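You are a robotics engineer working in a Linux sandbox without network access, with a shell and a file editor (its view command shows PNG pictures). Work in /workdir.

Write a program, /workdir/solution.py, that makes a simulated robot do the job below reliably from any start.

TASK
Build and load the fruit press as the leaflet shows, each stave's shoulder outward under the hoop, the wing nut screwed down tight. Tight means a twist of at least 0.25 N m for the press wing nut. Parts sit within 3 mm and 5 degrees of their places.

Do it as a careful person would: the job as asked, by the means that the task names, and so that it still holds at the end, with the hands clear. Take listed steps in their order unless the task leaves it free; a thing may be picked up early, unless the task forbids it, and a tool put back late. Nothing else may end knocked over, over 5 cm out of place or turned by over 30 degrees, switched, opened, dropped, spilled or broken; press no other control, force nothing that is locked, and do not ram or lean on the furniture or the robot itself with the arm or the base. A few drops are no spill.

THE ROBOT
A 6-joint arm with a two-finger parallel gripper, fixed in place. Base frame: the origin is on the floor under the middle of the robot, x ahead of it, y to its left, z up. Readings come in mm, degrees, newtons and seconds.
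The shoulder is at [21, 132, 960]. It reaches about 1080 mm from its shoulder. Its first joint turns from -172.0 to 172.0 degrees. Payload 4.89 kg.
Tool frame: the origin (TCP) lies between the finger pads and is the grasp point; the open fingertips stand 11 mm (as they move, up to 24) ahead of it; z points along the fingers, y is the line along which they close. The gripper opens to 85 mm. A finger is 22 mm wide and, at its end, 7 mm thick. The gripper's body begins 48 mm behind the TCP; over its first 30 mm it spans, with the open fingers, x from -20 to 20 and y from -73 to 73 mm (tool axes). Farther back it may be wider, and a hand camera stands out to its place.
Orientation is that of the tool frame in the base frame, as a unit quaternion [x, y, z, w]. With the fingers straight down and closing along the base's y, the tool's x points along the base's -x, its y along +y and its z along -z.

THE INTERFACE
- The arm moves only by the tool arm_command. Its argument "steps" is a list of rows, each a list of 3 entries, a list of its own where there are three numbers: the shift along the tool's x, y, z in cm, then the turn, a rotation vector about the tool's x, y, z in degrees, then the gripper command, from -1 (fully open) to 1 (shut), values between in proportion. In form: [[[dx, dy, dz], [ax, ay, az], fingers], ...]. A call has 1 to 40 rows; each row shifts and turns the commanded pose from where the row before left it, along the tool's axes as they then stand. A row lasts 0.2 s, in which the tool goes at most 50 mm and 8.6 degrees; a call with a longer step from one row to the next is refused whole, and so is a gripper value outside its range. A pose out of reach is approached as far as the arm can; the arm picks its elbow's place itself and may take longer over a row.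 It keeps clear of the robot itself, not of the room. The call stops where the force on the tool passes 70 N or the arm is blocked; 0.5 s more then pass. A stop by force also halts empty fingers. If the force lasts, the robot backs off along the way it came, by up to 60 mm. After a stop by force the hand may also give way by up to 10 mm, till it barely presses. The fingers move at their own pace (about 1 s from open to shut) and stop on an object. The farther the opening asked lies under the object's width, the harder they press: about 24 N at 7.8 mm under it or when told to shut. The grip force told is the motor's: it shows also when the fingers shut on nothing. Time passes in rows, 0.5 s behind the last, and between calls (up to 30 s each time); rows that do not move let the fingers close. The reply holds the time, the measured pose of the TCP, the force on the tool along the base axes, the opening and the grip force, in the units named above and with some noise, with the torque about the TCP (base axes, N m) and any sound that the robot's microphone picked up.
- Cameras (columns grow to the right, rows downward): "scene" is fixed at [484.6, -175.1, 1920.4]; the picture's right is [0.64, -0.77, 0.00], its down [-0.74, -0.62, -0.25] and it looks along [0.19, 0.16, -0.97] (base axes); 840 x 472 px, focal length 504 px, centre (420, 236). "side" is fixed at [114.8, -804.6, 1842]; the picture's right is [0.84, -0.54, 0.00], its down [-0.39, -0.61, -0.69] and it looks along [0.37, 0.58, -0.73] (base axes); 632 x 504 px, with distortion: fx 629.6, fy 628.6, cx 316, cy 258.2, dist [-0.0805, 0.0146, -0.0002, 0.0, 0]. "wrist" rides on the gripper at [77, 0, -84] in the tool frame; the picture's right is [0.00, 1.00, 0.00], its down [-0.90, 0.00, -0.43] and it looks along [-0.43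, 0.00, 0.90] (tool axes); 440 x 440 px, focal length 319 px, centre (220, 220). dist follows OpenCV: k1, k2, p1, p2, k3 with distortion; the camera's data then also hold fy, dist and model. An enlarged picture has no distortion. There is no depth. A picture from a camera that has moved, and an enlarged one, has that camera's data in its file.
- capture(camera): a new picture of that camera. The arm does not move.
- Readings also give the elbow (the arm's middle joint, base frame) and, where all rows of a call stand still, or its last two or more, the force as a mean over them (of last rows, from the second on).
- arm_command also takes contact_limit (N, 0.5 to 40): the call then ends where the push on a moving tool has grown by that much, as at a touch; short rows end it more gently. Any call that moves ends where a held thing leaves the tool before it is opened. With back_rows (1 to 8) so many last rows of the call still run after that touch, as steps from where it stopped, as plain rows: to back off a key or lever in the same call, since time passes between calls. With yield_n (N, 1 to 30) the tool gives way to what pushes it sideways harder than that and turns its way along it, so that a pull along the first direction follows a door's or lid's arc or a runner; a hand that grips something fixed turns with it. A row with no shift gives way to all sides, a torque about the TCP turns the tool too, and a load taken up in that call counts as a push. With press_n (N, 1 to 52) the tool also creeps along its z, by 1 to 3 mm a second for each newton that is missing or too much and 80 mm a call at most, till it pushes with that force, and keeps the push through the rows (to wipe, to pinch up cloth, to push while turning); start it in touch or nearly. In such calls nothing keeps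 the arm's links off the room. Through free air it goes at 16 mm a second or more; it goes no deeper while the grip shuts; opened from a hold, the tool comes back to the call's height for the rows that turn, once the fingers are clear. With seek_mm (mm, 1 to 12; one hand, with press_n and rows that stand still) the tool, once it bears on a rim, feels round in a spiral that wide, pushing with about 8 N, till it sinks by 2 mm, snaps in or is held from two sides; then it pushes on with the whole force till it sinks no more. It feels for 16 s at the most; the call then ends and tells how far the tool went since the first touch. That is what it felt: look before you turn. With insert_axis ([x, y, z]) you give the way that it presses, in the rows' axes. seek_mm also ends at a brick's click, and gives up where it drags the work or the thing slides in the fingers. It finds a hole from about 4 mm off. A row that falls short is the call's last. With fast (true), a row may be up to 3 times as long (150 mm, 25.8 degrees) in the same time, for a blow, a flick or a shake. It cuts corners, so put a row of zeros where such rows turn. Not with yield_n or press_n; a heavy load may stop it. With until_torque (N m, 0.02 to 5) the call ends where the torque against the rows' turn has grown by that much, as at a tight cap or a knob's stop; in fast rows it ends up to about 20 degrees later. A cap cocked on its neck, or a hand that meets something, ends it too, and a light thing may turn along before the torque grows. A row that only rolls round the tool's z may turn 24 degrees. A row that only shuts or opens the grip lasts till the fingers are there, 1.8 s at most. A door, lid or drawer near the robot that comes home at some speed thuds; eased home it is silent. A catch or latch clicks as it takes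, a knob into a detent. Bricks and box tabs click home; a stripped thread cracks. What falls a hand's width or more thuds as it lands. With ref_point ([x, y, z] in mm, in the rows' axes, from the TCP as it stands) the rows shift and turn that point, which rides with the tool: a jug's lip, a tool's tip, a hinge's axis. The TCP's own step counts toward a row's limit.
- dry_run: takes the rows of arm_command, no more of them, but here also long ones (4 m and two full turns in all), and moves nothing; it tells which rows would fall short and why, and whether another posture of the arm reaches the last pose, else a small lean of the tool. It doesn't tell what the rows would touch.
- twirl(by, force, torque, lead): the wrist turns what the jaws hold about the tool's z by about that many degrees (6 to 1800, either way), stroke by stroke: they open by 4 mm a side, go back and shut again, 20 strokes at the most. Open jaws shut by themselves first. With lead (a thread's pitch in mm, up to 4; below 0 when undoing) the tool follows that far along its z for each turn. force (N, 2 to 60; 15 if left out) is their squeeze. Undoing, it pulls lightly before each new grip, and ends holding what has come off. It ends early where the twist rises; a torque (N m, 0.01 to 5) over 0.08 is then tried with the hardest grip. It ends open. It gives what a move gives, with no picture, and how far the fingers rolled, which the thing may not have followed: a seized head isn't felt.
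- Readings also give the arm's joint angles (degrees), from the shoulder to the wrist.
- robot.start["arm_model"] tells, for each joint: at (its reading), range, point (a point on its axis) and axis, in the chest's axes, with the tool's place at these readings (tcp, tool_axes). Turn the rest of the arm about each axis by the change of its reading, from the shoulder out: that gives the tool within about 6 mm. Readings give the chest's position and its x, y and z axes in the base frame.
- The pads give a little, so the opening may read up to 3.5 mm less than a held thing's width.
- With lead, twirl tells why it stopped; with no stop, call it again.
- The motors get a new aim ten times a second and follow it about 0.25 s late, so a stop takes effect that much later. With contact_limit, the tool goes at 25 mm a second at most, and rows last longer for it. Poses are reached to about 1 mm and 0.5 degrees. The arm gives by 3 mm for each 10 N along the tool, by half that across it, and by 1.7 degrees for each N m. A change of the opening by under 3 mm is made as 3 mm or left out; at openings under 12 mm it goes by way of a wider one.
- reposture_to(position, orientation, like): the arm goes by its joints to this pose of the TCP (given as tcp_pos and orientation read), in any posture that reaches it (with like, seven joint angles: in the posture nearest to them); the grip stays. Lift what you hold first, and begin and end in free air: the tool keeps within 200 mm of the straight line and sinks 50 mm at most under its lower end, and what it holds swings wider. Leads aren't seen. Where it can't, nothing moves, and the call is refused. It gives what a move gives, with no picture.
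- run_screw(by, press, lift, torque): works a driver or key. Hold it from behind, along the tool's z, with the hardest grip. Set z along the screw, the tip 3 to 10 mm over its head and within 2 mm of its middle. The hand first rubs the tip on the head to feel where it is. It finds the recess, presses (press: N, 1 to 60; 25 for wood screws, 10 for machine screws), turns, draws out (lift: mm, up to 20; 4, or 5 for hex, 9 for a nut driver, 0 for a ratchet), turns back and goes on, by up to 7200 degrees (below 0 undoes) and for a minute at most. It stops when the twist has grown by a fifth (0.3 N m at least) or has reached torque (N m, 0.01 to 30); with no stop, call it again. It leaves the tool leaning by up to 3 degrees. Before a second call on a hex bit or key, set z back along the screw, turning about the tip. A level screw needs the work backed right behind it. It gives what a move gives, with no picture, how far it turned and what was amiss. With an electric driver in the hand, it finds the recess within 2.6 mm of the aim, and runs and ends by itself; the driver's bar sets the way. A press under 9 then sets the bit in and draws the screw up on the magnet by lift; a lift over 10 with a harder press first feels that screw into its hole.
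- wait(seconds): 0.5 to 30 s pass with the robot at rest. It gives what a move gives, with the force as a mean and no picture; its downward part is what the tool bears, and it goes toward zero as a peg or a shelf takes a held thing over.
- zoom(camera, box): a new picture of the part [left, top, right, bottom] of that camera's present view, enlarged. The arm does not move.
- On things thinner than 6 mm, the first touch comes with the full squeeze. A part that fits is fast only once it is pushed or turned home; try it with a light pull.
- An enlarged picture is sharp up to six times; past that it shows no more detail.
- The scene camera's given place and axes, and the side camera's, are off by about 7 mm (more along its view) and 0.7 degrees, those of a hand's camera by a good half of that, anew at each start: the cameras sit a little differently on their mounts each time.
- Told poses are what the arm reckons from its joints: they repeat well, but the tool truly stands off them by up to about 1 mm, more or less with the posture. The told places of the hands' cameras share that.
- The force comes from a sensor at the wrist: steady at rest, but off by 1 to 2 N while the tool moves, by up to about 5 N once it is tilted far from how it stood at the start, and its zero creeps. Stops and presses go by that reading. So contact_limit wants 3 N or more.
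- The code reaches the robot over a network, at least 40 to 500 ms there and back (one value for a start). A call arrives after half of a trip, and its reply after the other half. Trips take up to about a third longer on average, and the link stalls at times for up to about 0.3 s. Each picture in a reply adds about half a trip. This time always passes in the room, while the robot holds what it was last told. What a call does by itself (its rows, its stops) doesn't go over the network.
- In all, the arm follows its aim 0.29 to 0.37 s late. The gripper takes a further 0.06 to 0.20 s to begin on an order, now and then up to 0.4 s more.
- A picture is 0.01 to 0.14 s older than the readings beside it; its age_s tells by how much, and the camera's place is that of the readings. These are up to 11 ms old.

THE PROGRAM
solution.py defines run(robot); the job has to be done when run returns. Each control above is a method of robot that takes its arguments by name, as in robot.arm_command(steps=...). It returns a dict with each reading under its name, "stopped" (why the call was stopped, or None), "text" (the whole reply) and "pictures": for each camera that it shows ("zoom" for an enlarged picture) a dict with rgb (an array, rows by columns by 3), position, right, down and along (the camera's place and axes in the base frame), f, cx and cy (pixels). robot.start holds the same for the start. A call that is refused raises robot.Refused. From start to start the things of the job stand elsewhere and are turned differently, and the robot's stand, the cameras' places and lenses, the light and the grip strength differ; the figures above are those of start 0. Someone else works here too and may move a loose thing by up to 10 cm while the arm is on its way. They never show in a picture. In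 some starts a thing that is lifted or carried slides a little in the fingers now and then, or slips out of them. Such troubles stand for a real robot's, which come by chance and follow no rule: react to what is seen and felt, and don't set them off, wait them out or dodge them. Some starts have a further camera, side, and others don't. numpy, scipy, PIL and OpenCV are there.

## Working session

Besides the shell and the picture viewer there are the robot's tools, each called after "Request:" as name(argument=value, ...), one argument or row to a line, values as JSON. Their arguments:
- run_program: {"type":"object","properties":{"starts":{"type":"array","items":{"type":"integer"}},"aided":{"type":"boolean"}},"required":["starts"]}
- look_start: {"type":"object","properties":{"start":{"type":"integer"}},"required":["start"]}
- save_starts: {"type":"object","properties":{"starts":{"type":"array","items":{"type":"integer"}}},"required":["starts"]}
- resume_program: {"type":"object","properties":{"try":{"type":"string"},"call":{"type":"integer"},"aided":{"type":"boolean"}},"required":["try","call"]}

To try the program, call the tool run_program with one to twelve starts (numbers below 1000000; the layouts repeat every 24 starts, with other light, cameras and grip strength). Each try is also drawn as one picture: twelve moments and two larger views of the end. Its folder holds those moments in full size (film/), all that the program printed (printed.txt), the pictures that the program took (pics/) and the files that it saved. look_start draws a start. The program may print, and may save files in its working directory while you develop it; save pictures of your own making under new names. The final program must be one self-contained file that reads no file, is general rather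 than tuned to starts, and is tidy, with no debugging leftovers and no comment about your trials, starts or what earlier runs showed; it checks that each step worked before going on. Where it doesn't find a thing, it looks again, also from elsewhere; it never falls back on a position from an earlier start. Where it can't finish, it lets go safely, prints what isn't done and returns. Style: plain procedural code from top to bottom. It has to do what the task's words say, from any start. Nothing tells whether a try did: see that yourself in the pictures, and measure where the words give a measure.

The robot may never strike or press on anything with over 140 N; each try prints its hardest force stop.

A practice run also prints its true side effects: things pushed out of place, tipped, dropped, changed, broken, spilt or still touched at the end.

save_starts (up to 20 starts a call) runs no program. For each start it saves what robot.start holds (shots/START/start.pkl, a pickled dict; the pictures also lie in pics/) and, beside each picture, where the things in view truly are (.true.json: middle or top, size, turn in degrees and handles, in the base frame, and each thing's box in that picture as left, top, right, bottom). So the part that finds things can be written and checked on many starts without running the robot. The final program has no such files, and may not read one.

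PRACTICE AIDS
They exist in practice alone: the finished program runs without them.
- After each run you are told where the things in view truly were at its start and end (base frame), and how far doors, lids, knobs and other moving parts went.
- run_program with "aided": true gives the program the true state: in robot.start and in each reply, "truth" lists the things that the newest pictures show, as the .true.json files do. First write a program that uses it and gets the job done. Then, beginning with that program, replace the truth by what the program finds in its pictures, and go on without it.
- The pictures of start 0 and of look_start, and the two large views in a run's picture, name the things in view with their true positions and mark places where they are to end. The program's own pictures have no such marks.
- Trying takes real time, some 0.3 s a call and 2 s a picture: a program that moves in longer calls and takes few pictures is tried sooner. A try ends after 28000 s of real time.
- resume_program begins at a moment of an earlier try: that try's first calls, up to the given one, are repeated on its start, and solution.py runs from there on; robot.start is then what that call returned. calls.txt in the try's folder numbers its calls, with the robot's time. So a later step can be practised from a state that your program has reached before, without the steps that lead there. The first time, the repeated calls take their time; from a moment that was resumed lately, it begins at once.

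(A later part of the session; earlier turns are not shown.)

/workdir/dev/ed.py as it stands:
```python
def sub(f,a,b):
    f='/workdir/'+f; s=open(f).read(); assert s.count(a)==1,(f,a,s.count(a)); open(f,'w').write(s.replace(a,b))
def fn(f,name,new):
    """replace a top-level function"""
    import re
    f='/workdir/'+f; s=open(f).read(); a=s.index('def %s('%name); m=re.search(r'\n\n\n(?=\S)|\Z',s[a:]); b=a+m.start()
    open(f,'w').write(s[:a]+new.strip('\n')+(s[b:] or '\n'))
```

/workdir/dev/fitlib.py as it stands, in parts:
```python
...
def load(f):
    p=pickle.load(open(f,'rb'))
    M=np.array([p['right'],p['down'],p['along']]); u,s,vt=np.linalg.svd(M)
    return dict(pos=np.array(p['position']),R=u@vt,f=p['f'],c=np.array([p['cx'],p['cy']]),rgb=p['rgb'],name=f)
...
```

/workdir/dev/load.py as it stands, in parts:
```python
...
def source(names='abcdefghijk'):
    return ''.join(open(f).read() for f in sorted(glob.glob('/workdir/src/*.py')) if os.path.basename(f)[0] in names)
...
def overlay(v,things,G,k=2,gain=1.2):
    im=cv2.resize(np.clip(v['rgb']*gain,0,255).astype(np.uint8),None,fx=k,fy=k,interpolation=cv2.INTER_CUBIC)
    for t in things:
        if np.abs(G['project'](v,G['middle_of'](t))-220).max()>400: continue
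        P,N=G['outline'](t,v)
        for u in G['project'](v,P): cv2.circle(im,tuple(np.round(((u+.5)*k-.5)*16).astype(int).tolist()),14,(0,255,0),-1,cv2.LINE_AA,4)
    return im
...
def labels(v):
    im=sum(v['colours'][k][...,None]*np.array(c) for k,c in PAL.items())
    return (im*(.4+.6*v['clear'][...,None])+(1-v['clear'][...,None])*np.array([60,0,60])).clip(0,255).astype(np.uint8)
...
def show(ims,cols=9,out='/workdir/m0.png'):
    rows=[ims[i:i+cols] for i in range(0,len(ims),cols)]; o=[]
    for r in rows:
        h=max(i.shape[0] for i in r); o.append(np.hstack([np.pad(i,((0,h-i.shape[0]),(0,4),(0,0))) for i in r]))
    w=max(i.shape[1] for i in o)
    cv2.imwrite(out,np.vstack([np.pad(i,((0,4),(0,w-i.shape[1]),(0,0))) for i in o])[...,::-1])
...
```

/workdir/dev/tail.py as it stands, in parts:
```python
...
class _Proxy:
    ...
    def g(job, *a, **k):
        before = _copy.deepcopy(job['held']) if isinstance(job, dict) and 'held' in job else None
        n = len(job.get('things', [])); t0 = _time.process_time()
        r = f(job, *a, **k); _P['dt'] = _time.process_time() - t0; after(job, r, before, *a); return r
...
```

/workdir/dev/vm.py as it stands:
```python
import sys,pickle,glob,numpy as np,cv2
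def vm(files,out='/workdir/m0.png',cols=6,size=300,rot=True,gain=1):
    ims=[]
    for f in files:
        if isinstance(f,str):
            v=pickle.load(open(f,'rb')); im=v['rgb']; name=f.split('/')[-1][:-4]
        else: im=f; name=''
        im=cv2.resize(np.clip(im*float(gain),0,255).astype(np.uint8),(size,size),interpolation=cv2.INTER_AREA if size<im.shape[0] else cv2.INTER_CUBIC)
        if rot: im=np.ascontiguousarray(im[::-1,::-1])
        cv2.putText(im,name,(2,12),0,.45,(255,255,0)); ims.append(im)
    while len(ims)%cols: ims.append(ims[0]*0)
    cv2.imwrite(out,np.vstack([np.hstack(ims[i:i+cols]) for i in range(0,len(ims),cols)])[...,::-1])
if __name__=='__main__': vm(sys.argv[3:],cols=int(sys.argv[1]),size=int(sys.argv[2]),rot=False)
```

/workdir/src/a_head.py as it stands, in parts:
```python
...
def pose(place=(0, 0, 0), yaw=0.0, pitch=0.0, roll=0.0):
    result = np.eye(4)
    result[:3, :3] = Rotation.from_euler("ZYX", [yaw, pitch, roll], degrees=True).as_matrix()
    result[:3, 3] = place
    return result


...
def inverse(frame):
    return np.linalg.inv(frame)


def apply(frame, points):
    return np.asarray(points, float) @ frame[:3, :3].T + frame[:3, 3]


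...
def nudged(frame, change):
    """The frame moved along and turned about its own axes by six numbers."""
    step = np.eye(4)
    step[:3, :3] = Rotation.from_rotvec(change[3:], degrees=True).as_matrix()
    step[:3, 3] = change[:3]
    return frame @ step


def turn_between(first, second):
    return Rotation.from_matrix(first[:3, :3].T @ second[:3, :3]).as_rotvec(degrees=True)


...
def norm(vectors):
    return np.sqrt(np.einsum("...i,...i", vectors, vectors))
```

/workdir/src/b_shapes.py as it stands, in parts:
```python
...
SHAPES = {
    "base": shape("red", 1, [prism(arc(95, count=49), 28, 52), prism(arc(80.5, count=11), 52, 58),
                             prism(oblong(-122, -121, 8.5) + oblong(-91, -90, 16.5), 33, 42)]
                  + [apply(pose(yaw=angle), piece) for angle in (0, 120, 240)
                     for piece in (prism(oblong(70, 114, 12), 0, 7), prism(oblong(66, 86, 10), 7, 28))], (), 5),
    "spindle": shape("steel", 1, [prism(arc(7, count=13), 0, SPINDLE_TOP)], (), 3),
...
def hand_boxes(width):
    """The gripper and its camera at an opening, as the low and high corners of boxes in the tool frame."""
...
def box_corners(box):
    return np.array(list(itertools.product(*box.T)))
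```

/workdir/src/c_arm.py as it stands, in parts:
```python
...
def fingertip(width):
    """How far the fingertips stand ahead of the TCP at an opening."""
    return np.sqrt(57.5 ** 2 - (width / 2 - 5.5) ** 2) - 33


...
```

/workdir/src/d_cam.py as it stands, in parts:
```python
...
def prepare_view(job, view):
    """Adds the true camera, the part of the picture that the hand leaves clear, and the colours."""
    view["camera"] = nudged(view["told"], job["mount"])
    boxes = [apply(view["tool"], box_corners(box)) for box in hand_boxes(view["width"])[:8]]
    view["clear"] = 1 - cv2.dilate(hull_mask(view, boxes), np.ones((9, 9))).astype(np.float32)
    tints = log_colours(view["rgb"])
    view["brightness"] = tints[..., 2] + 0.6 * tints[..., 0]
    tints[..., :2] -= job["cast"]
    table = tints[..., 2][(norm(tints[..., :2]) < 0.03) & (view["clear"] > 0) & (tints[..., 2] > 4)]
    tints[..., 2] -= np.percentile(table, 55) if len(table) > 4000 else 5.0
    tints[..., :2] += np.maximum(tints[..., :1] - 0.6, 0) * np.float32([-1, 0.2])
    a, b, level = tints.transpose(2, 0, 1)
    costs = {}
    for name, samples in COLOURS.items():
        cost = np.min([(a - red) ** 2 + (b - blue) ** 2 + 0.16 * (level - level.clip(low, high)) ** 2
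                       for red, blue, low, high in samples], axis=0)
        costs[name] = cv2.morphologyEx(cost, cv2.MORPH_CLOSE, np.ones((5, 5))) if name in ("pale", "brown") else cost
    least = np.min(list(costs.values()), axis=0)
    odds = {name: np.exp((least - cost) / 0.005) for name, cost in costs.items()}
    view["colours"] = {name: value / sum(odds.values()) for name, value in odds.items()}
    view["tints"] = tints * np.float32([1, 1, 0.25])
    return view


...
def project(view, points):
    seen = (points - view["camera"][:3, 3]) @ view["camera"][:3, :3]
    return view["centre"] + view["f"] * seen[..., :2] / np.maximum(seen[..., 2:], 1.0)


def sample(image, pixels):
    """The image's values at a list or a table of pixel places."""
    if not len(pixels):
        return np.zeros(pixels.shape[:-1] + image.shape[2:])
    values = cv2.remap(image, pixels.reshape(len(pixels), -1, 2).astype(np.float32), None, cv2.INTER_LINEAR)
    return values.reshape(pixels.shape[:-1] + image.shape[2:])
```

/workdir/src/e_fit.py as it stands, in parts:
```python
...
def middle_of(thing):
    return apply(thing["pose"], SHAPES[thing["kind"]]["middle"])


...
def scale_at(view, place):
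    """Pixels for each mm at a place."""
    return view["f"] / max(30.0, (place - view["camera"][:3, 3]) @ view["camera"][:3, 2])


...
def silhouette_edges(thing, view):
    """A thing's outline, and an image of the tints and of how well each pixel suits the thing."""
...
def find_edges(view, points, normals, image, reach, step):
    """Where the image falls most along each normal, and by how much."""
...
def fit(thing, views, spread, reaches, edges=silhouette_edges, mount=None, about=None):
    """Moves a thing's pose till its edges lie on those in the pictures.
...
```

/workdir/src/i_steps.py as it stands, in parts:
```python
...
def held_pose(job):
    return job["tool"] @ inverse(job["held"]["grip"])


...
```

```bash
cd /workdir/dev && ../lg 017_start29 '!!|TAKE' 100; ../lg 017_start26 '!!|TAKE' 100; cat > slide.py <<'E'
def grain(view, blur):
    """The direction of the edges and the grain at each pixel, as a doubled angle; weak ones count less."""
    image = cv2.GaussianBlur(view["tints"] * np.float32([1, 1, 4]), (0, 0), blur)
    down, across = np.gradient(image, axis=(0, 1))
    field = np.dstack([(across ** 2 - down ** 2).sum(2), 2 * (across * down).sum(2)])
    return field / (norm(field) + (0.03 / blur) ** 2)[..., None] * view["clear"][..., None]


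def seen_points(thing, view):
    """The points of a thing, and just round it, that every second pixel of a view shows."""
    frame = inverse(thing["pose"]) @ view["camera"]
    pixels = np.argwhere(view["clear"][::2, ::2] > 0)[:, ::-1] * 2
    rays = np.c_[(pixels - view["centre"]) / view["f"], np.ones(len(pixels))] @ frame[:3, :3].T
    depths = np.full(len(rays), np.inf)
    for planes in SHAPES[thing["kind"]]["planes"]:
        slopes = rays @ planes[:, :3].T
        crossings = (0.6 - planes[:, 3] - planes[:, :3] @ frame[:3, 3]) / slopes
        enter = np.where(slopes < 0, crossings, 0).max(1)
        depths = np.where(enter < np.where(slopes > 0, crossings, np.inf).min(1), np.minimum(depths, enter), depths)
    hit = np.isfinite(depths)
    return apply(thing["pose"], frame[:3, 3] + rays[hit] * depths[hit, None])


def slide(job, kind, grip, first, second, spread):
    chance = job["chance"]
    points = seen_points({"kind": kind, "pose": first["tool"] @ inverse(grip)}, first)
    pads = pose((0, 0, fingertip(first["width"]) - 8))
    local = apply(inverse(first["tool"] @ pads), points)
    mean, cov = np.zeros(6), np.diag(np.square(spread))
    for blur in (4, 3, 2, 2, 1.5, 1.5, 1, 1, 1, 1):
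        a = sample(grain(first, blur), project(first, points)); field = grain(second, blur)
        w = np.abs(a[:, 0]).clip(0) * (a[:, 0] < 0) + 0.3 * norm(a) + 1e-6
        pick = chance.choice(len(a), min(len(a), 700), replace=False, p=w / w.sum())
        tries = np.vstack([np.zeros(6), mean, chance.multivariate_normal(mean, cov, 1500)])
        moved = local[pick] @ Rotation.from_rotvec(tries[:, 3:], degrees=True).as_matrix().transpose(0, 2, 1) + tries[:, None, :3]
        b = sample(field, project(second, apply(second["tool"] @ pads, moved)))
        merit = 1 - ((b - a[pick]) ** 2).sum((1, 2)) / ((b ** 2).sum((1, 2)) + (a[pick] ** 2).sum())
        raw = merit.copy()
        merit -= 0.004 * norm(tries / spread) ** 2
        best = tries[np.argsort(-merit)[:40]]
        mean, cov = best.mean(0), 2.5 * np.cov(best.T)
    return mean, raw[0], raw[1], inverse(nudged(pads, mean) @ inverse(pads) @ inverse(grip))
E
cat > t7.py <<'E'
from load import *
exec(source()); exec(open('slide.py').read()); G=globals()
for r in sys.argv[1:]:
    d=glob.glob('/workdir/runs/%s*'%r)[0]
    for l in open(d+'/log.txt'):
        if 'SHOT' not in l: continue
        w=l.split(); tag=w[3]; v=pickle.load(open(d+'/v%04d.pkl'%int(w[-1]),'rb')); job=v['job']; prepare_view(job,v); k=job['held']['kind']; grip=job['held']['grip']
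        mid=SHAPES[k]['middle']; tr=[t for t in v['truth'] or [] if norm(np.array(t['centre'])-apply(held_pose(job),mid))<20]
        tr=tr and (apply(inverse(v['tool']),tr[0]['centre'])-apply(inverse(grip),mid),tr[0]['tilt'])
        if tag=='R': R=v; t0=tr; print(k,'f',round(v['f']),end=' '); print(); continue
        t=time.time(); m,a,b,g=slide(job,k,grip,R,v,np.array([4,.4,4,.5,5,.7]))
        T=v['tool']@inverse(g)
        print('  %-2s %s %.2f>%.2f'%(tag,m.round(1),a,b),'mid',(apply(inverse(g),mid)-apply(inverse(grip),mid)).round(1)[[0,2]],'tilt %.0f'%np.degrees(np.arccos(T[2,2])),'| true',tr and t0 and ((tr[0]-t0[0]).round(1)[[0,2]],tr[1]))
E
python t7.py 017_start29 > /tmp/a.txt 2>&1 & python t7.py 017_start26 > /tmp/b.txt 2>&1; wait; cat /tmp/a.txt /tmp/b.txt | sed -e 's/  */ /g' -e 's/array//g'
```

```text
#51 TAKE True stave [607. -5.4 746.2][-151.6 -0.3 0.3] s0.85 grip [-1.8 0. 105.5][-90. 0. 180.] w10 
#84 TAKE True stave [798.7 -69.9 740.3][-88.3 -0. 0.] s0.94 grip [-1.8 0. 105.5][-90. 0. 180.] w10 o
#117 TAKE True stave [778.9 -16.6 740.3][78.9 0. -0.] s0.96 grip [-1.8 0. 105.5][90. 0. 180.] w10 o3
#150 TAKE True pulp bundle [511.5 -12.9 740.3][155.7 -0. 0.] s0.91 grip [-0.3 -25. 67.3][90. -15. 18
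#184 TAKE True board [860.1 320.3 740.3][138.6 0. 0.] s0.95 grip [-0.7 24.9 25.8][-90. -15. 180.] w4
#218 TAKE True block [777.2 -186.4 738.4][8.3 0.1 5.2] s0.78 grip [28. 0. 35.2][-0. 0. 180.] w22 o36
#251 TAKE False hoop [744.7 -422.3 740.3][-16.9 -0. 0.] s0.52 grip [-85. 0. 26.][0. 0. 180.] w16 o38
#260 TAKE True wing nut [528.7 -283. 740.3][-150.8 -0. 0.] s0.92 grip [0. 0. 34.1][-0. 0. 180.] w36 
#51 TAKE True stave [877. 52.2 740.2][-171.3 0. 0.] s0.97 grip [-1.8 -0. 105.5][-90. 0. 180.] w10 o3
#85 TAKE True stave [646.3 64.9 740.2][-178.1 -0. 0.] s0.97 grip [-1.8 0. 105.5][-90. 0. 180.] w10 o
#118 TAKE True stave [844.7 127.4 740.2][162.7 0. 0.] s0.89 grip [-1.8 -0. 105.5][-90. 0. 180.] w10 
#152 TAKE True pulp bundle [593. 2.5 740.2][-97.8 0. -0.] s0.83 grip [-0.3 25. 67.3][-90. -15. -180.
#185 TAKE True board [628.4 349.2 740.2][-93.2 0. -0.] s0.97 grip [-0.7 -24.9 25.8][-90. 15. 180.] w
#199 !! stopped in row 16: the held thing left the tool; the commanded pose is now the measured one 
#212 TAKE True block [773.5 -177.8 740.2][-34.7 0. -0.] s0.81 grip [28. 0. 35.2][-180. 0. -180.] w22
#245 TAKE True hoop [927.9 -222.3 740.2][94.8 -0. 0.] s0.58 grip [-81.5 0. 28.][180. -15. 180.] w16 
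stave f 501 
 C [-0.5 0.1 1.1 0.1 0.2 0.2] 0.39>0.41 mid [-0.3 1.1] tilt 0 | true (([0.4, 0.4]), 0)
 C [-1.8 0.1 1.7 0.3 0.7 0.2] 0.44>0.48 mid [-1.4 1.7] tilt 1 | true (([-1.9, 0.2]), 0)
 S [-0.9 0.2 1.2 -0.1 0.3 0.1] 0.47>0.50 mid [-0.7 1.2] tilt 0 | true (([-2.2, 0.5]), 0)
 S2 [-0.9 0.2 2.1 -0. 0.4 -0.4] 0.45>0.49 mid [-0.7 2.1] tilt 1 | true (([-2.2, 0.4]), 0)
 S [-1.6 0.2 1.7 -0.1 -0.8 0.5] 0.35>0.48 mid [-2.1 1.7] tilt 1 | true (([-3.4, -0.4]), 1)
 S2 [-2.2 -0. 5.1 -0.1 -0.8 -0.4] 0.39>0.47 mid [-2.8 5.1] tilt 1 | true (([-3.1, -0.6]), 1)
stave f 501 
 C [ 0.9 -0.2 -0.9 0.3 -0.6 -0.2] 0.55>0.63 mid [ 0.5 -0.9] tilt 1 | true (([0.1, 0.5]), 0)
 C [-0.5 -0.1 1.2 0.3 0. -0.1] 0.56>0.60 mid [-0.5 1.2] tilt 1 | true (([-1.3, 0.4]), 0)
 S [ 0.1 0. -0.6 0.3 -0.1 0. ] 0.52>0.55 mid [ 0. -0.6] tilt 0 | true (([-1.6, 0.5]), 0)
 S2 [ 0.7 -0.2 -1. 0. -0.2 -0. ] 0.55>0.57 mid [ 0.6 -1. ] tilt 0 | true (([-0.5, 0.5]), 0)
 S [ 0. -0.1 -0. 0.2 -0.3 0.1] 0.52>0.55 mid [-0.2 -0. ] tilt 0 | true (([-1.7, -0.1]), 0)
 S2 [-0.7 -0. 0.1 -0. -0.1 -0.1] 0.58>0.61 mid [-0.7 0.1] tilt 0 | true (([-0.7, 0.3]), 0)
stave f 501 
 C [-0.6 0. 1.5 -0.4 0.1 -0.2] 0.53>0.54 mid [-0.5 1.5] tilt 1 | true (([-0.1, 1. ]), 0)
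 C [-0.9 -0.3 1.6 -0.2 2.5 -0.1] 0.43>0.47 mid [0.7 1.6] tilt 2 | true (([0.9, 0.1]), 0)
 S [ 0. 0. 0.1 -0.2 0.2 -0.3] 0.47>0.47 mid [0.2 0.1] tilt 0 | true (([0.7, 0.4]), 0)
 S2 [-1.1 0.1 2.3 -0.1 0.1 -0.3] 0.51>0.54 mid [-1. 2.3] tilt 0 | true (([-0.3, 0.6]), 0)
 S [-0.4 -0.1 0.5 -0. 1.5 -0.4] 0.49>0.49 mid [0.6 0.5] tilt 2 | true (([0.9, 0.3]), 0)
 S2 [-0.6 -0.1 1.2 -0.2 0.2 -0.4] 0.50>0.53 mid [-0.4 1.2] tilt 0 | true (([0. , 0.3]), 0)
pulp bundle f 423 
 C [ 0.1 -0.4 -0.2 -0.1 0.4 0.1] 0.49>0.54 mid [ 0.3 -0.3] tilt 0 | true (([1.4, 0.5]), 0)
 C [ 0.9 -0.1 -0.2 0.1 -2.8 -1.1] 0.38>0.49 mid [-0.5 0.5] tilt 3 | true (([2.2, 1.1]), 0)
 S [ 1.5 -0. -0.4 0.2 -4.1 -1.1] 0.39>0.45 mid [-0.6 0.6] tilt 4 | true (([2.1, 0.8]), 1)
 S2 [ 0.5 -0.5 -0.8 0. -0.4 0.1] 0.40>0.47 mid [ 0.3 -0.7] tilt 21 | true (([2.1, 0.4]), 22)
 S [ 0.8 -0.3 1. 0.1 4.5 -0.8] 0.35>0.48 mid [ 2.9 -0.2] tilt 5 | true (([ 4.7, -0.4]), 7)
 S2 [ 1.1 -0.3 1.1 -0.1 4.4 -1. ] 0.27>0.47 mid [ 3.3 -0.1] tilt 18 | true (([5.2, 0.1]), 16)
board f 373 
 C [ 0.3 -0. -0.3 -0. -0.4 0. ] 0.82>0.83 mid [ 0.2 -0.2] tilt 0 | true (([-0.8, -0.2]), 0)
 C [-0.3 -0.1 -0.5 0. 0.8 0.1] 0.79>0.82 mid [-0.1 -0.8] tilt 1 | true (([-1.7, -0.2]), 0)
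 S [-0.3 -0.1 -1. -0.1 -4.2 0.5] 0.57>0.84 mid [-1.2 0.3] tilt 4 | true (([-2.2, 0.5]), 6)
 S2 [ 1.2 0.6 -0.9 -0.2 -5.3 0.8] 0.44>0.74 mid [0.2 0.8] tilt 25 | true (([-0.8, 0.4]), 26)
 S [-0.3 -0.1 0.9 -0.2 6.1 1.6] 0.56>0.81 mid [ 0.8 -1.2] tilt 6 | true (([-1.3, -1.9]), 7)
 S2 [ 0.5 0.7 1.2 -0.3 7. 1.5] 0.28>0.76 mid [ 1.7 -1.2] tilt 17 | true (([ 0.8, -1.7]), 16)
block f 552 
 C [-1.6 0. 3.1 0.3 -1.6 0.4] 0.48>0.55 mid [-1.8 2.3] tilt 1 | true (([-0.6, 0.6]), 1)
 C [ 1.7 0.1 -3.3 0.3 2.2 -0.2] 0.50>0.58 mid [ 2. -2.2] tilt 2 | true (([0.7, 0.5]), 1)
 S [ 0.5 0. -0. 0.2 -6.3 -0.4] 0.22>0.55 mid [-0.1 -3.2] tilt 6 | true (([ 0.8, -3.3]), 6)
 S2 [ 1.9 0.1 -3.6 0.1 -3.4 0.1] 0.23>0.52 mid [ 1.6 -5.2] tilt 4 | true (([ 0.4, -3.4]), 6)
 S [ 0.9 -0.3 -0.2 0.2 -6.2 -0.4] 0.23>0.57 mid [ 0.2 -3.3] tilt 6 | true (([ 0.9, -3.2]), 6)
 S2 [ 0.9 0.2 -0.2 0.2 -6.2 0.4] 0.28>0.56 mid [ 0.2 -3.3] tilt 6 | true (([ 0.8, -3.5]), 6)
wing nut f 344 
 C [-0.4 0.3 0.7 -0.1 -0.3 -0.1] 0.62>0.65 mid [-0.4 0.7] tilt 0 | true []
 C [-0.1 -0.1 0.3 -0.1 0. -0. ] 0.66>0.68 mid [-0.1 0.3] tilt 0 | true []
 S [ 0.6 -0.1 0. -0. -6. -0. ] 0.42>0.63 mid [0.5 0. ] tilt 6 | true []
 S2 [ 0.6 0.1 -0.1 -0.1 -6.2 0.1] 0.36>0.60 mid [ 0.4 -0.1] tilt 6 | true []
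 S [-0.9 -0.1 -2.8 -0.1 7.9 -0. ] 0.23>0.61 mid [-0.7 -2.8] tilt 8 | true []
 S2 [-0.4 0.2 -3. -0.4 7.9 0. ] 0.26>0.58 mid [-0.3 -3. ] tilt 8 | true []
stave f 501 
 C [-0.9 -0.1 1. -0. 0. -0.1] 0.62>0.66 mid [-0.9 1. ] tilt 0 | true (([0. , 0.8]), 0)
 C [-1.6 0. 2. 0.2 0.2 -0. ] 0.70>0.74 mid [-1.5 1.9] tilt 0 | true (([0.2, 0.8]), 0)
 S [ 1.4 0.1 1.3 -0.2 -1.7 -0. ] 0.61>0.67 mid [0.2 1.3] tilt 2 | true (([ 0.3, -0.1]), 0)
 S2 [-1. 0.3 0.3 -0.3 -0.3 0.1] 0.51>0.69 mid [-1.1 0.3] tilt 0 | true (([-0.7, 0.8]), 0)
 S [-0.9 0. 1. -0.2 -0.7 -0.1] 0.63>0.70 mid [-1.4 1. ] tilt 1 | true (([ 0.5, -0.1]), 1)
 S2 [-0. 0.1 -2.3 -0.2 -0.6 -0.1] 0.55>0.66 mid [-0.4 -2.3] tilt 0 | true (([-0.1, -0.2]), 1)
stave f 505 
 C [ 0.5 0.4 -2.2 -0.2 0.2 -0. ] 0.51>0.62 mid [ 0.6 -2.2] tilt 1 | true (([-0.6, 0.4]), 0)
 C [ 0.1 0.3 0.9 -0.3 -0.5 -0.1] 0.63>0.71 mid [-0.2 0.9] tilt 1 | true (([0.7, 0.5]), 0)
 S [ 0.4 0.2 0.3 -0.5 -0.7 -0.1] 0.56>0.64 mid [-0. 0.3] tilt 1 | true (([0.1, 0.8]), 0)
 S2 [ 0.1 0.5 0.7 -0.4 -0.7 0.2] 0.53>0.77 mid [-0.4 0.8] tilt 1 | true (([-0.7, 0.6]), 0)
 S [ 1.3 0.2 -1.1 -0.2 -1.7 -0.1] 0.57>0.68 mid [ 0.2 -1.1] tilt 2 | true (([-0. , 0.5]), 1)
 S2 [ 0.8 0.4 -1.1 -0.5 -1.6 0.3] 0.54>0.78 mid [-0.2 -1. ] tilt 1 | true (([-0.2, -0.2]), 1)
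stave f 501 
 C [-0.6 -0.2 1.5 0.2 0.2 0.1] 0.63>0.69 mid [-0.4 1.5] tilt 0 | true (([0.3, 1. ]), 0)
 C [ 0.8 0.1 -0.4 0.3 -0.5 0.3] 0.65>0.64 mid [ 0.5 -0.4] tilt 0 | true (([0.5, 0.2]), 0)
 S [ 2.9 0.4 0.2 0.4 -2.1 0.1] 0.64>0.65 mid [1.5 0.1] tilt 2 | true (([0.3, 0.8]), 0)
 S2 [-0.1 0.3 3.3 -0.1 -0.3 0.2] 0.52>0.68 mid [-0.2 3.3] tilt 0 | true (([-0.4, 4.4]), 0)
 S [ 0.8 0.2 1.7 0.2 -0.1 -0.2] 0.64>0.66 mid [0.8 1.7] tilt 0 | true (([0.6, 1.9]), 1)
 S2 [ 0.5 0.2 4. -0. -0.2 0.1] 0.59>0.71 mid [0.4 4. ] tilt 0 | true (([-0.3, 2. ]), 1)
pulp bundle f 420 
 C [-0.2 -0. -0.5 -0. -1.5 0.4] 0.62>0.70 mid [-0.9 -0.2] tilt 2 | true (([0.2, 0.1]), 0)
 C [-0.8 0.1 -0.1 0.1 -0.1 -0.1] 0.53>0.63 mid [-0.8 -0.1] tilt 0 | true (([ 0.3, -0.2]), 0)
 S [-0.1 0.1 -0.6 0. -4.1 0.2] 0.53>0.67 mid [-2.1 0.4] tilt 4 | true (([-0.7, 0.3]), 4)
 S2 [-0.1 -0.1 -0.7 -0.2 -4.9 0.6] 0.48>0.63 mid [-2.5 0.5] tilt 25 | true (([-2.3, -0.4]), 24)
 S [ 0.5 -0.1 0.5 -0.1 4.9 0.6] 0.50>0.65 mid [ 2.8 -0.9] tilt 5 | true (([ 3.2, -0.9]), 7)
 S2 [ 1. 0.1 1.2 -0. 2.6 1.2] 0.42>0.61 mid [2.3 0.5] tilt 19 | true (([ 2.1, -0.1]), 16)
board f 425 
 C [-1.6 0.6 -3.9 -0.6 4.8 0.2] 0.30>0.52 mid [-0.6 -2.4] tilt 5 | true (([-2.4, 0.8]), 1)
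 C [-2.1 0.4 -1.7 -0.4 3.6 -0.5] 0.25>0.47 mid [-1.4 -0.5] tilt 4 | true (([-2.9, 0.6]), 1)
 S [-6.2 0.6 -0.3 -0.6 -0.6 -0.5] 0.11>0.37 mid [-6.3 -0.5] tilt 1 | true (([-3.2, -0.5]), 5)
 S2 [ 0.5 0.6 0.2 0.1 -5.8 -0.7] 0.05>0.33 mid [-0.4 -1.8] tilt 17 | true (([-3.8, -0.7]), 18)
block f 465 
 C [ 0.1 -0. 0.1 0.1 -0.7 0.4] 0.79>0.84 mid [-0. 0.4] tilt 1 | true (([0.2, 0. ]), 0)
 C [ 0.4 0.1 -0.3 -0. -0.2 0. ] 0.84>0.88 mid [ 0.4 -0.2] tilt 0 | true (([0.8, 0. ]), 0)
 S [ 0.5 -0.1 -0.2 -0. -0.3 -0. ] 0.82>0.87 mid [ 0.4 -0.1] tilt 1 | true (([ 1.3, -0.1]), 0)
 S2 [ 0.2 -0.1 0.3 -0. 0.3 -0.1] 0.77>0.83 mid [0.3 0.2] tilt 0 | true (([ 0.2, -0.4]), 0)
 S [ 2. -0.1 -2.5 0. -6.4 -0.5] 0.67>0.73 mid [0.8 0.5] tilt 6 | true (([ 1.2, -4.7]), 8)
 S2 [ 2.2 -0.3 -2. 0.1 -6.5 -0.8] 0.58>0.66 mid [1. 1.] tilt 7 | true (([ 0.2, -4.9]), 8)
hoop f 334 
 C [-4. -0. 3.8 0.1 -3.5 -0.8] 0.56>0.72 mid [-2.7 -1.2] tilt 3 | true []
```

```bash
cd /workdir/dev && cat > t8.py <<'E'
from load import *
exec(source()); exec(open('slide.py').read()); G=globals(); ims=[]; fs=[]
for r,k in (('017_start26',(18,19)),('017_start29',(0,2)),('017_start29',(18,20))):
    d=glob.glob('/workdir/runs/%s*'%r)[0]; L=[l.split() for l in open(d+'/log.txt') if 'SHOT' in l]
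    if r[-2:]=='26': k=[i for i,w in enumerate(L) if w[4]=='board'][:2]
    elif k[0]: k=[i for i,w in enumerate(L) if w[4]=='pulp'][0:3:2]
    for i in k:
        v=pickle.load(open(d+'/v%04d.pkl'%int(L[i][-1]),'rb')); job=v['job']; prepare_view(job,v); print(v['rgb'].shape,v['width'])
        ims.append(cv2.resize((v['rgb']*(.6+.7*v['clear'][...,None])).clip(0,255).astype(np.uint8),(330,330),interpolation=cv2.INTER_AREA)); g=grain(v,1.5)
        fs.append(cv2.resize((np.dstack([g[...,0].clip(0),(-g[...,0]).clip(0),abs(g[...,1])])*255).astype(np.uint8),(330,330),interpolation=cv2.INTER_AREA))
show(ims+fs,6)
E
python t8.py
```

```text
(440, 440, 3) 43.3
(440, 440, 3) 42.4
(440, 440, 3) 10.1
(440, 440, 3) 10.1
(440, 440, 3) 39.9
(440, 440, 3) 39.9
```

View /workdir/m0.png

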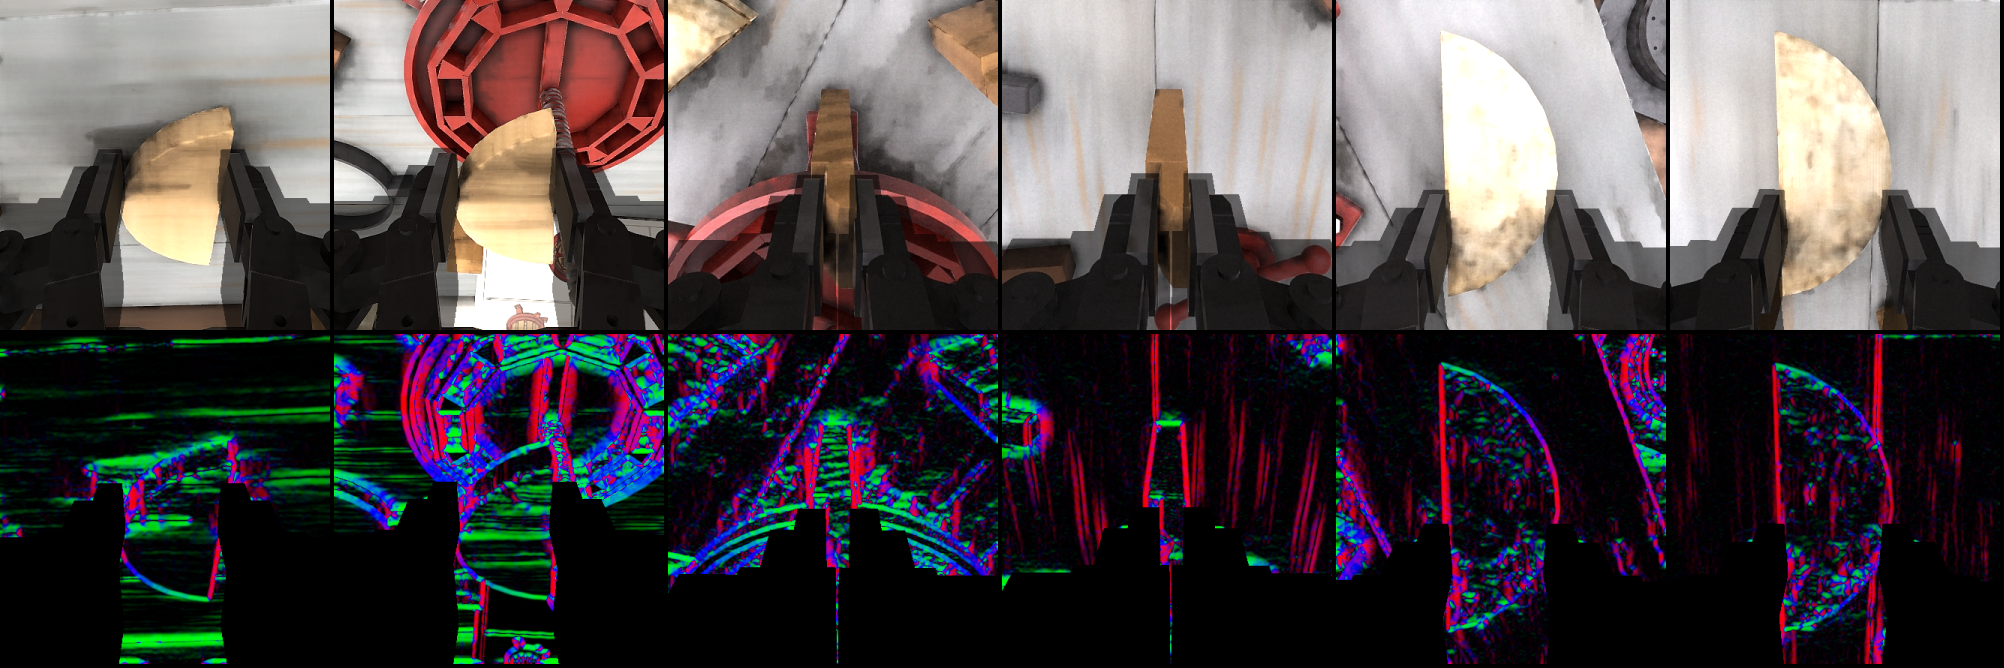

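```bash
cd /workdir && python - <<'E'
import sys; sys.path.insert(0,'dev')
from ed import *
sub('src/d_cam.py','''    boxes = [apply(view["tool"], box_corners(box)) for box in hand_boxes(view["width"])[:8]]
''','''    boxes = [box_corners(box) for box in hand_boxes(view["width"])[:8]]
    for box in boxes:
        box[:, 1] = np.copysign(np.maximum(abs(box[:, 1]), view["width"] / 2), box[:, 1].sum())
    boxes = [apply(view["tool"], box) for box in boxes]
''')
E
cd dev; cat > slide.py <<'E'
def noted_outline(thing, view):
    """A thing's outline just as a view shows it, as a source of edges for later fits."""
    points, normals, image = silhouette_edges(thing, view)
    scale = scale_at(view, middle_of(thing))
    pixels, falls = find_edges(view, points, normals, image, 2.5 * scale, max(2.0, scale))
    seen = apply(inverse(view["camera"]), points)
    seen[:, :2] = (pixels - view["centre"]) * seen[:, 2:] / view["f"]
    points = apply(inverse(thing["pose"]) @ view["camera"], seen)
    return points[falls > 0.2], normals[falls > 0.2]

def slide(job, kind, grip, first, second, spread):
    P, N = noted_outline({"kind": kind, "pose": first["tool"] @ inverse(grip)}, first)
    def edges(thing, view): return apply(thing["pose"], P), N, silhouette_edges(thing, view)[2]
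    def match(thing):
        p, n, im = edges(thing, second); s = scale_at(second, middle_of(thing))
        f, fall = find_edges(second, p, n, im, 2.5 * s, max(2.0, s))
        return np.mean((fall > .15) / (1 + (norm(f - project(second, p)) / (0.4 * s)) ** 2))
    pads = pose((0, 0, fingertip(first["width"]) - 8)); start = second["tool"] @ inverse(grip); res = []
    a = match({"kind": kind, "pose": start})
    for reaches in ((2, 1.5, 1, 1, .7), (8, 6, 4, 2, 1.5, 1, 1, .7)):
        t = {"kind": kind, "pose": start}
        fit(t, [second], spread, reaches, edges, about=second["tool"] @ pads); res.append((match(t), t))
    b, t = max(res, key=lambda r: r[0]); D = inverse(second["tool"] @ pads) @ t["pose"] @ inverse(start) @ second["tool"] @ pads
    return np.r_[D[:3, 3], turn_between(np.eye(4), D)], a, b, inverse(t["pose"]) @ second["tool"]
E
sed -i 's/np.array(\[4,.4,4,.5,5,.7\])/np.array([2,.5,3,.4,3,.7])/; s/print(k,.f.,round(v\[.f.\]),end=. .); print();/print(k);/' t7.py
sed -i "s/'| true',tr and t0 and ((tr\[0\]-t0\[0\]).round(1)\[\[0,2\]\],tr\[1\]))/'|',*(tr and t0 and ((tr[0]-t0[0]).round(1)[[0,2]],tr[1]) or ()))/; s/m.round(1),a,b/m.round(1)[[0,2,4,5]],a,b/" t7.py
python t7.py 017_start29 > /tmp/a.txt 2>&1 & python t7.py 017_start26 > /tmp/b.txt 2>&1; wait; paste <(sed -e 's/  */ /g' /tmp/a.txt) <(sed -e 's/  */ /g' /tmp/b.txt) | sed -e 's/\[ /[/g; s/ \]/]/g; s/mid //g; s/tilt //g'
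```

```text
stave	stave
 C [-2.9 2.7 1.4 -0.2] 0.77>0.90 [-2. 2.6] 1 | [0.4 0.4] 0	 C [0.1 -0.4 -0.2 0.1] 0.72>0.85 [-0. -0.4] 0 | [0. 0.8] 0
 C [-3.2 2.3 1.3 -0.2] 0.65>0.89 [-2.4 2.3] 1 | [-1.9 0.2] 0	 C [-0.3 -0.1 -0.2 0.3] 0.77>0.89 [-0.4 -0.1] 0 | [0.2 0.8] 0
 S [-2.6 2.2 0.9 -0.2] 0.66>0.90 [-2. 2.2] 1 | [-2.2 0.5] 0	 S [-0.1 -0.3 -0.3 0.1] 0.55>0.87 [-0.3 -0.3] 0 | [0.3 -0.1] 0
 S2 [-1.8 1.8 0.6 0.4] 0.76>0.87 [-1.4 1.8] 1 | [-2.2 0.4] 0	 S2 [-0.3 -0.8 -0.6 -0.] 0.34>0.89 [-0.7 -0.8] 0 | [-0.7 0.8] 0
 S [-2.8 1.9 -0.3 -0.1] 0.48>0.88 [-3.1 1.9] 0 | [-3.4 -0.4] 1	 S [-0.2 -0.4 -0.9 -0.] 0.66>0.86 [-0.8 -0.4] 1 | [0.5 -0.1] 1
 S2 [-1.9 1. -0.6 0.2] 0.50>0.85 [-2.3 1.] 1 | [-3.1 -0.6] 1	 S2 [-0.4 -0.6 -0.9 0.2] 0.49>0.91 [-1. -0.6] 1 | [-0.1 -0.2] 1
stave	stave
 C [-1.3 0.9 0.5 -0.2] 0.39>0.91 [-1. 0.9] 0 | [0.1 0.5] 0	 C [0.1 0.2 0. -0.2] 0.62>0.92 [0.1 0.2] 0 | [-0.6 0.4] 0
 C [-0.4 0.1 -0. -0.2] 0.54>0.93 [-0.4 0.] 0 | [-1.3 0.4] 0	 C [-0.5 0.3 0.2 -0.2] 0.60>0.90 [-0.4 0.4] 0 | [0.7 0.5] 0
 S [-1. 0.8 0.1 -0.3] 0.59>0.92 [-1. 0.8] 0 | [-1.6 0.5] 0	 S [-0.2 -0. -0.1 -0.3] 0.56>0.89 [-0.3 0.] 0 | [0.1 0.8] 0
 S2 [-1. 0.8 0.3 -0.4] 0.58>0.93 [-0.8 0.8] 1 | [-0.5 0.5] 0	 S2 [-0.2 0.1 -0.2 -0.] 0.28>0.89 [-0.3 0.2] 0 | [-0.7 0.6] 0
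 S [-0.7 -0. -0.1 -0.2] 0.53>0.92 [-0.7 -0.] 0 | [-1.7 -0.1] 0	 S [-0.5 -0. -0.6 -0.3] 0.59>0.90 [-0.9 0.] 1 | [-0. 0.5] 1
 S2 [-1.2 0.4 0.1 -0.5] 0.68>0.94 [-1.1 0.4] 0 | [-0.7 0.3] 0	 S2 [-0.5 -0.1 -0.8 -0.2] 0.30>0.89 [-1. -0.1] 1 | [-0.2 -0.2] 1
stave	stave
 C [-0.6 0.1 0.3 0.3] 0.76>0.88 [-0.4 0.1] 0 | [-0.1 1.] 0	 C [0.1 0.2 0.1 -0.1] 0.75>0.93 [0.2 0.2] 0 | [0.3 1.] 0
 C [-0.9 0.7 0.4 -0.] 0.80>0.90 [-0.6 0.7] 0 | [0.9 0.1] 0	 C [0.2 0. -0.1 -0.2] 0.83>0.94 [0.1 0.] 0 | [0.5 0.2] 0
 S [-0.9 0.7 0.4 -0.] 0.89>0.91 [-0.7 0.7] 0 | [0.7 0.4] 0	 S [-0.3 0.1 0.1 -0.3] 0.88>0.92 [-0.3 0.1] 0 | [0.3 0.8] 0
 S2 [-1.5 -0.1 0.9 1.2] 0.71>0.77 [-1. -0.1] 1 | [-0.3 0.6] 0	 S2 [-0. 3.4 -0.2 0.1] 0.37>0.80 [-0.2 3.4] 0 | [-0.4 4.4] 0
 S [-1.5 0.6 0.6 -0.1] 0.72>0.86 [-1.1 0.6] 1 | [0.9 0.3] 0	 S [-0.3 1.4 0.7 -0.1] 0.71>0.94 [0.2 1.4] 1 | [0.6 1.9] 1
 S2 [-1.5 0. 1. 1.1] 0.78>0.78 [-0.9 0.] 1 | [0. 0.3] 0	 S2 [0.5 1.2 0.5 -0.2] 0.45>0.81 [0.8 1.2] 1 | [-0.3 2.] 1
pulp bundle	pulp bundle
 C [0.2 -0.2 1. 0.] 0.52>0.84 [0.7 -0.5] 1 | [1.4 0.5] 0	 C [-0.5 -0.3 1. 0.] 0.62>0.85 [0. -0.5] 1 | [0.2 0.1] 0
 C [0.1 -0.2 -0.3 -0.1] 0.38>0.91 [-0.1 -0.1] 1 | [2.2 1.1] 0	 C [-0.9 0.5 0.2 0.1] 0.57>0.89 [-0.8 0.5] 0 | [0.3 -0.2] 0
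 S [0.4 -0.2 -1. -0.] 0.48>0.91 [-0. 0.] 1 | [2.1 0.8] 1	 S [-0.3 -0.3 -2.9 -0.1] 0.51>0.91 [-1.7 0.5] 3 | [-0.7 0.3] 4
 S2 [0.9 -0.7 -1.5 -0.2] 0.57>0.90 [0.2 -0.3] 22 | [2.1 0.4] 22	 S2 [0. -0.9 -4.6 0.3] 0.47>0.81 [-2.3 0.3] 24 | [-2.3 -0.4] 24
 S [0.2 1.5 5.7 -0.6] 0.23>0.86 [2.9 -0.1] 6 | [4.7 -0.4] 7	 S [0.9 0.6 3. 1.2] 0.37>0.72 [2.3 -0.3] 3 | [3.2 -0.9] 7
 S2 [1. 1.2 5.3 -1.] 0.16>0.82 [3.6 -0.3] 18 | [5.2 0.1] 16	 S2 [1.7 0.4 1.8 1.3] 0.27>0.74 [2.6 -0.1] 20 | [2.1 -0.1] 16
board	board
 C [0.3 0.1 -0.1 0.3] 0.82>0.91 [0.3 0.2] 0 | [-0.8 -0.2] 0	 C [1.3 -3.6 1.7 -2.3] 0.25>0.65 [1.7 -3.] 2 | [-2.4 0.8] 1
 C [-0.2 -0. -0.2 0.3] 0.79>0.96 [-0.2 0.] 0 | [-1.7 -0.2] 0	 C [-0.3 -1.5 1. -3.9] 0.31>0.70 [-0.1 -1.2] 1 | [-2.9 0.6] 1
 S [-0.4 -0.7 -4.5 0.6] 0.35>0.95 [-1.3 0.8] 5 | [-2.2 0.5] 6	 S [0.2 -1.3 -4.9 -3.9] 0.12>0.69 [-0.6 -3.] 4 | [-3.2 -0.5] 5
 S2 [0.7 -0.5 -5. 0.6] 0.26>0.92 [-0.2 1.2] 25 | [-0.8 0.4] 26	 S2 [1.1 -2.9 -4.2 -2.4] 0.15>0.61 [0.3 -4.4] 19 | [-3.8 -0.7] 18
 S [-0.8 1. 7. 1.5] 0.23>0.93 [0.4 -1.3] 7 | [-1.3 -1.9] 7	block
 S2 [0.2 1.5 7. 1.6] 0.13>0.92 [1.4 -0.9] 17 | [0.8 -1.7] 16	 C [0.4 -0.3 0.5 0.1] 0.71>0.91 [0.5 -0.5] 1 | [0.2 0.] 0
block	 C [0.4 -0.1 -0.2 0.1] 0.85>0.96 [0.3 0.] 0 | [0.8 0.] 0
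 C [0.1 -0.4 0.4 0.2] 0.80>0.93 [0.1 -0.2] 1 | [-0.6 0.6] 1	 S [0.4 0. -0.2 -0.] 0.88>0.96 [0.3 0.1] 0 | [1.3 -0.1] 0
 C [0.2 0.3 -0.3 -0.1] 0.85>0.94 [0.1 0.2] 1 | [0.7 0.5] 1	 S2 [0.3 -0.1 -0.4 -0.2] 0.88>0.96 [0.3 0.1] 0 | [0.2 -0.4] 0
 S [0.7 -0. -6.4 -0.2] 0.33>0.88 [0. -3.3] 6 | [0.8 -3.3] 6	 S [-0.4 -1.4 7.3 -0.1] 0.29>0.92 [0.4 -5.] 7 | [1.2 -4.7] 8
 S2 [0.7 0.2 -6.3 -0.4] 0.39>0.93 [0.1 -2.9] 6 | [0.4 -3.4] 6	 S2 [-0.4 -1.2 7.6 -0.1] 0.32>0.90 [0.5 -4.9] 8 | [0.2 -4.9] 8
 S [1. -0.6 -6.1 -0.2] 0.26>0.89 [0.4 -3.6] 6 | [0.9 -3.2] 6	hoop
 S2 [1.3 -0.7 -5.9 -0.3] 0.33>0.90 [0.6 -3.7] 6 | [0.8 -3.5] 6	 C [-0. -0.1 -0. -0.] 0.63>0.74 [-0. -0.1] 0 |
wing nut	
 C [-0.5 0.9 -0.2 0.1] 0.50>0.71 [-0.6 0.9] 1 |	
 C [-0.3 0.6 -0. 0.] 0.70>0.80 [-0.3 0.6] 0 |	
 S [0.6 0.4 -6.1 -0.] 0.29>0.72 [0.5 0.4] 6 |	
 S2 [1. -0.1 -6.1 0.] 0.35>0.80 [0.9 -0.1] 6 |	
 S [-2.1 -2. 7.5 0.] 0.19>0.71 [-1.9 -2.] 7 |	
 S2 [-1.4 -2.3 7.7 0.] 0.21>0.71 [-1.2 -2.3] 8 |	
```

```bash
cd /workdir && awk '{ $1=$1; print }' runs/016_start24/calls.log | sed -n '434,441p' | cut -c1-170;  awk '{ $1=$1; print }' runs/017_start29/calls.log | sed -n '248,252p' | cut -c1-170; cd dev; cat > t9.py <<'E'
from load import *
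exec(source()); G=globals(); ims=[]
for a in sys.argv[1:]:
    r,n=a.split(':'); d=glob.glob('/workdir/runs/%s*'%r)[0]
    v=pickle.load(open(d+'/v%04d.pkl'%int(n),'rb')); job=v['job']; prepare_view(job,v)
    T=[t for t in job['things'] if t['kind'] not in ('base','spindle')]
    ims.append(overlay(v,T,G,int(os.environ.get('K',1))))
    if os.environ.get('L'): ims.append(labels(v))
show(ims,4)
E
L=1 python t9.py 016_start24:435 017_start29:251
```

```text
#434 arm_ {'steps': 22} t1008.6 p[1032.9, 227.9, 919.7] F[-0.2, -0.7, 0.0] T[0.06, -0.01, 0.06] w45.2/0.0
#435 capt {'camera': 'wrist'} tNone pNone FNone TNone wNone/None
#436 arm_ {'steps': 4} t1010.3 p[1032.6, 228.0, 875.1] F[-0.3, -0.5, -0.2] T[0.04, -0.03, 0.04] w45.2/0.1
#437 arm_ {'steps': 9, 'contact_limit': 5} t1012.8 p[1031.9, 227.3, 839.3] F[-0.3, -0.7, 0.2] T[0.07, 0.0, 0.06] w45.2/0.0
#438 arm_ {'steps': 2} t1014.5 p[1031.9, 227.4, 839.7] F[-0.7, -0.7, 0.8] T[0.07, -0.08, 0.08] w14.0/36.0
#439 arm_ {'steps': 2} t1016.2 p[1031.9, 227.2, 839.4] F[-0.4, -0.4, -0.5] T[0.01, -0.07, 0.04] w44.9/0.1
#440 arm_ {'steps': 7} t1018.4 p[1032.3, 227.1, 919.0] F[-0.2, -0.6, -0.1] T[0.04, -0.02, 0.03] w44.9/0.0
#441 arm_ {'steps': 30} t1025.2 p[831.1, 438.1, 966.7] F[0.5, -0.2, 0.6] T[0.03, 0.07, -0.01] w84.8/0.0
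#248 capt {'camera': 'wrist'} tNone pNone FNone TNone wNone/None
#249 arm_ {'steps': 5} t667.2 p[663.2, -397.5, 801.1] F[0.5, -0.5, -0.6] T[0.05, 0.04, -0.01] w38.0/0.0
#250 arm_ {'steps': 8, 'contact_limit': 5} t669.4 p[663.5, -398.1, 782.7] F[0.8, -0.8, 1.0] T[0.11, 0.13, -0.01] w38.0/0.0 stopped in row 6: TOUCH
#251 arm_ {'steps': 7} t671.8 p[663.5, -397.2, 862.9] F[0.5, -0.9, -1.2] T[0.1, 0.06, -0.02] w38.0/0.0
#252 arm_ {'steps': 24} t677.8 p[521.8, -239.0, 934.6] F[0.4, -1.4, -0.6] T[0.19, 0.04, -0.01] w85.3/0.1Traceback (most recent call last):
  File "/workdir/dev/t9.py", line 5, in <module>
    v=pickle.load(open(d+'/v%04d.pkl'%int(n),'rb')); job=v['job']; prepare_view(job,v)
                  ~~~~^^^^^^^^^^^^^^^^^^^^^^^^^^^^
FileNotFoundError: [Errno 2] No such file or directory: '/workdir/runs/017_start29/v0251.pkl'
```

View /workdir/m0.png

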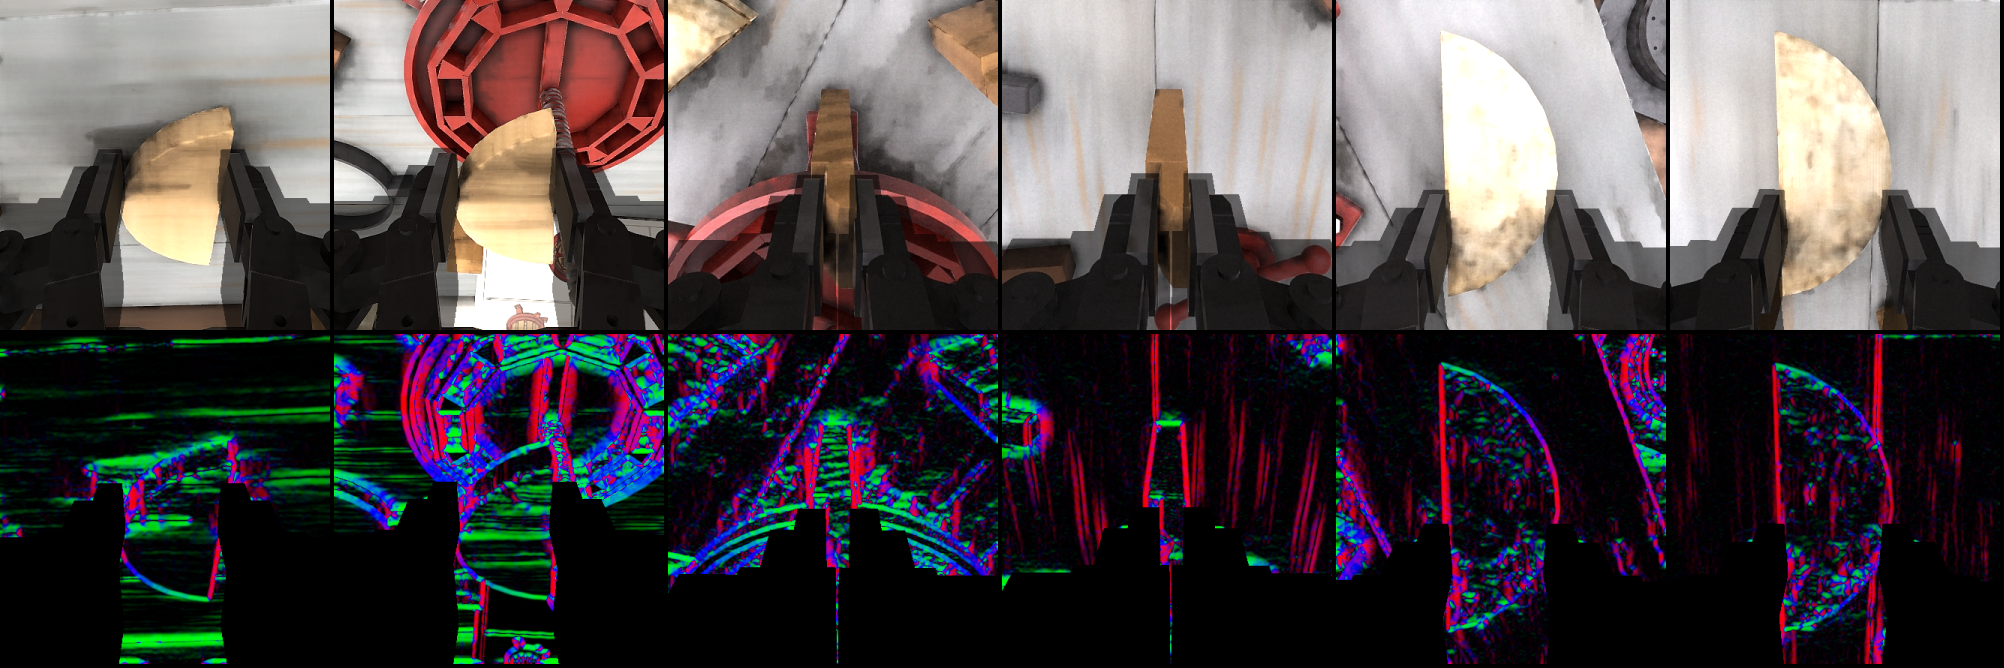

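```bash
cd /workdir/dev; ../lg 017_start29 'inspect|surv' | tail -4;  L=1 python t9.py 017_start29:246 017_start29:248 017_start29:253 017_start29:255
```

```text
#179 inspect 1s [861. 319.] [177, 179] bo94 st76 
#213 inspect 1s [777. -189.] [211, 213] bl77 st91 bl83 
#246 inspect 1s [745. -423.] [244, 246] ho52 bl83 st91 
#255 inspect 1s [529. -283.] [253, 255] wi92 st90 bl97 
```

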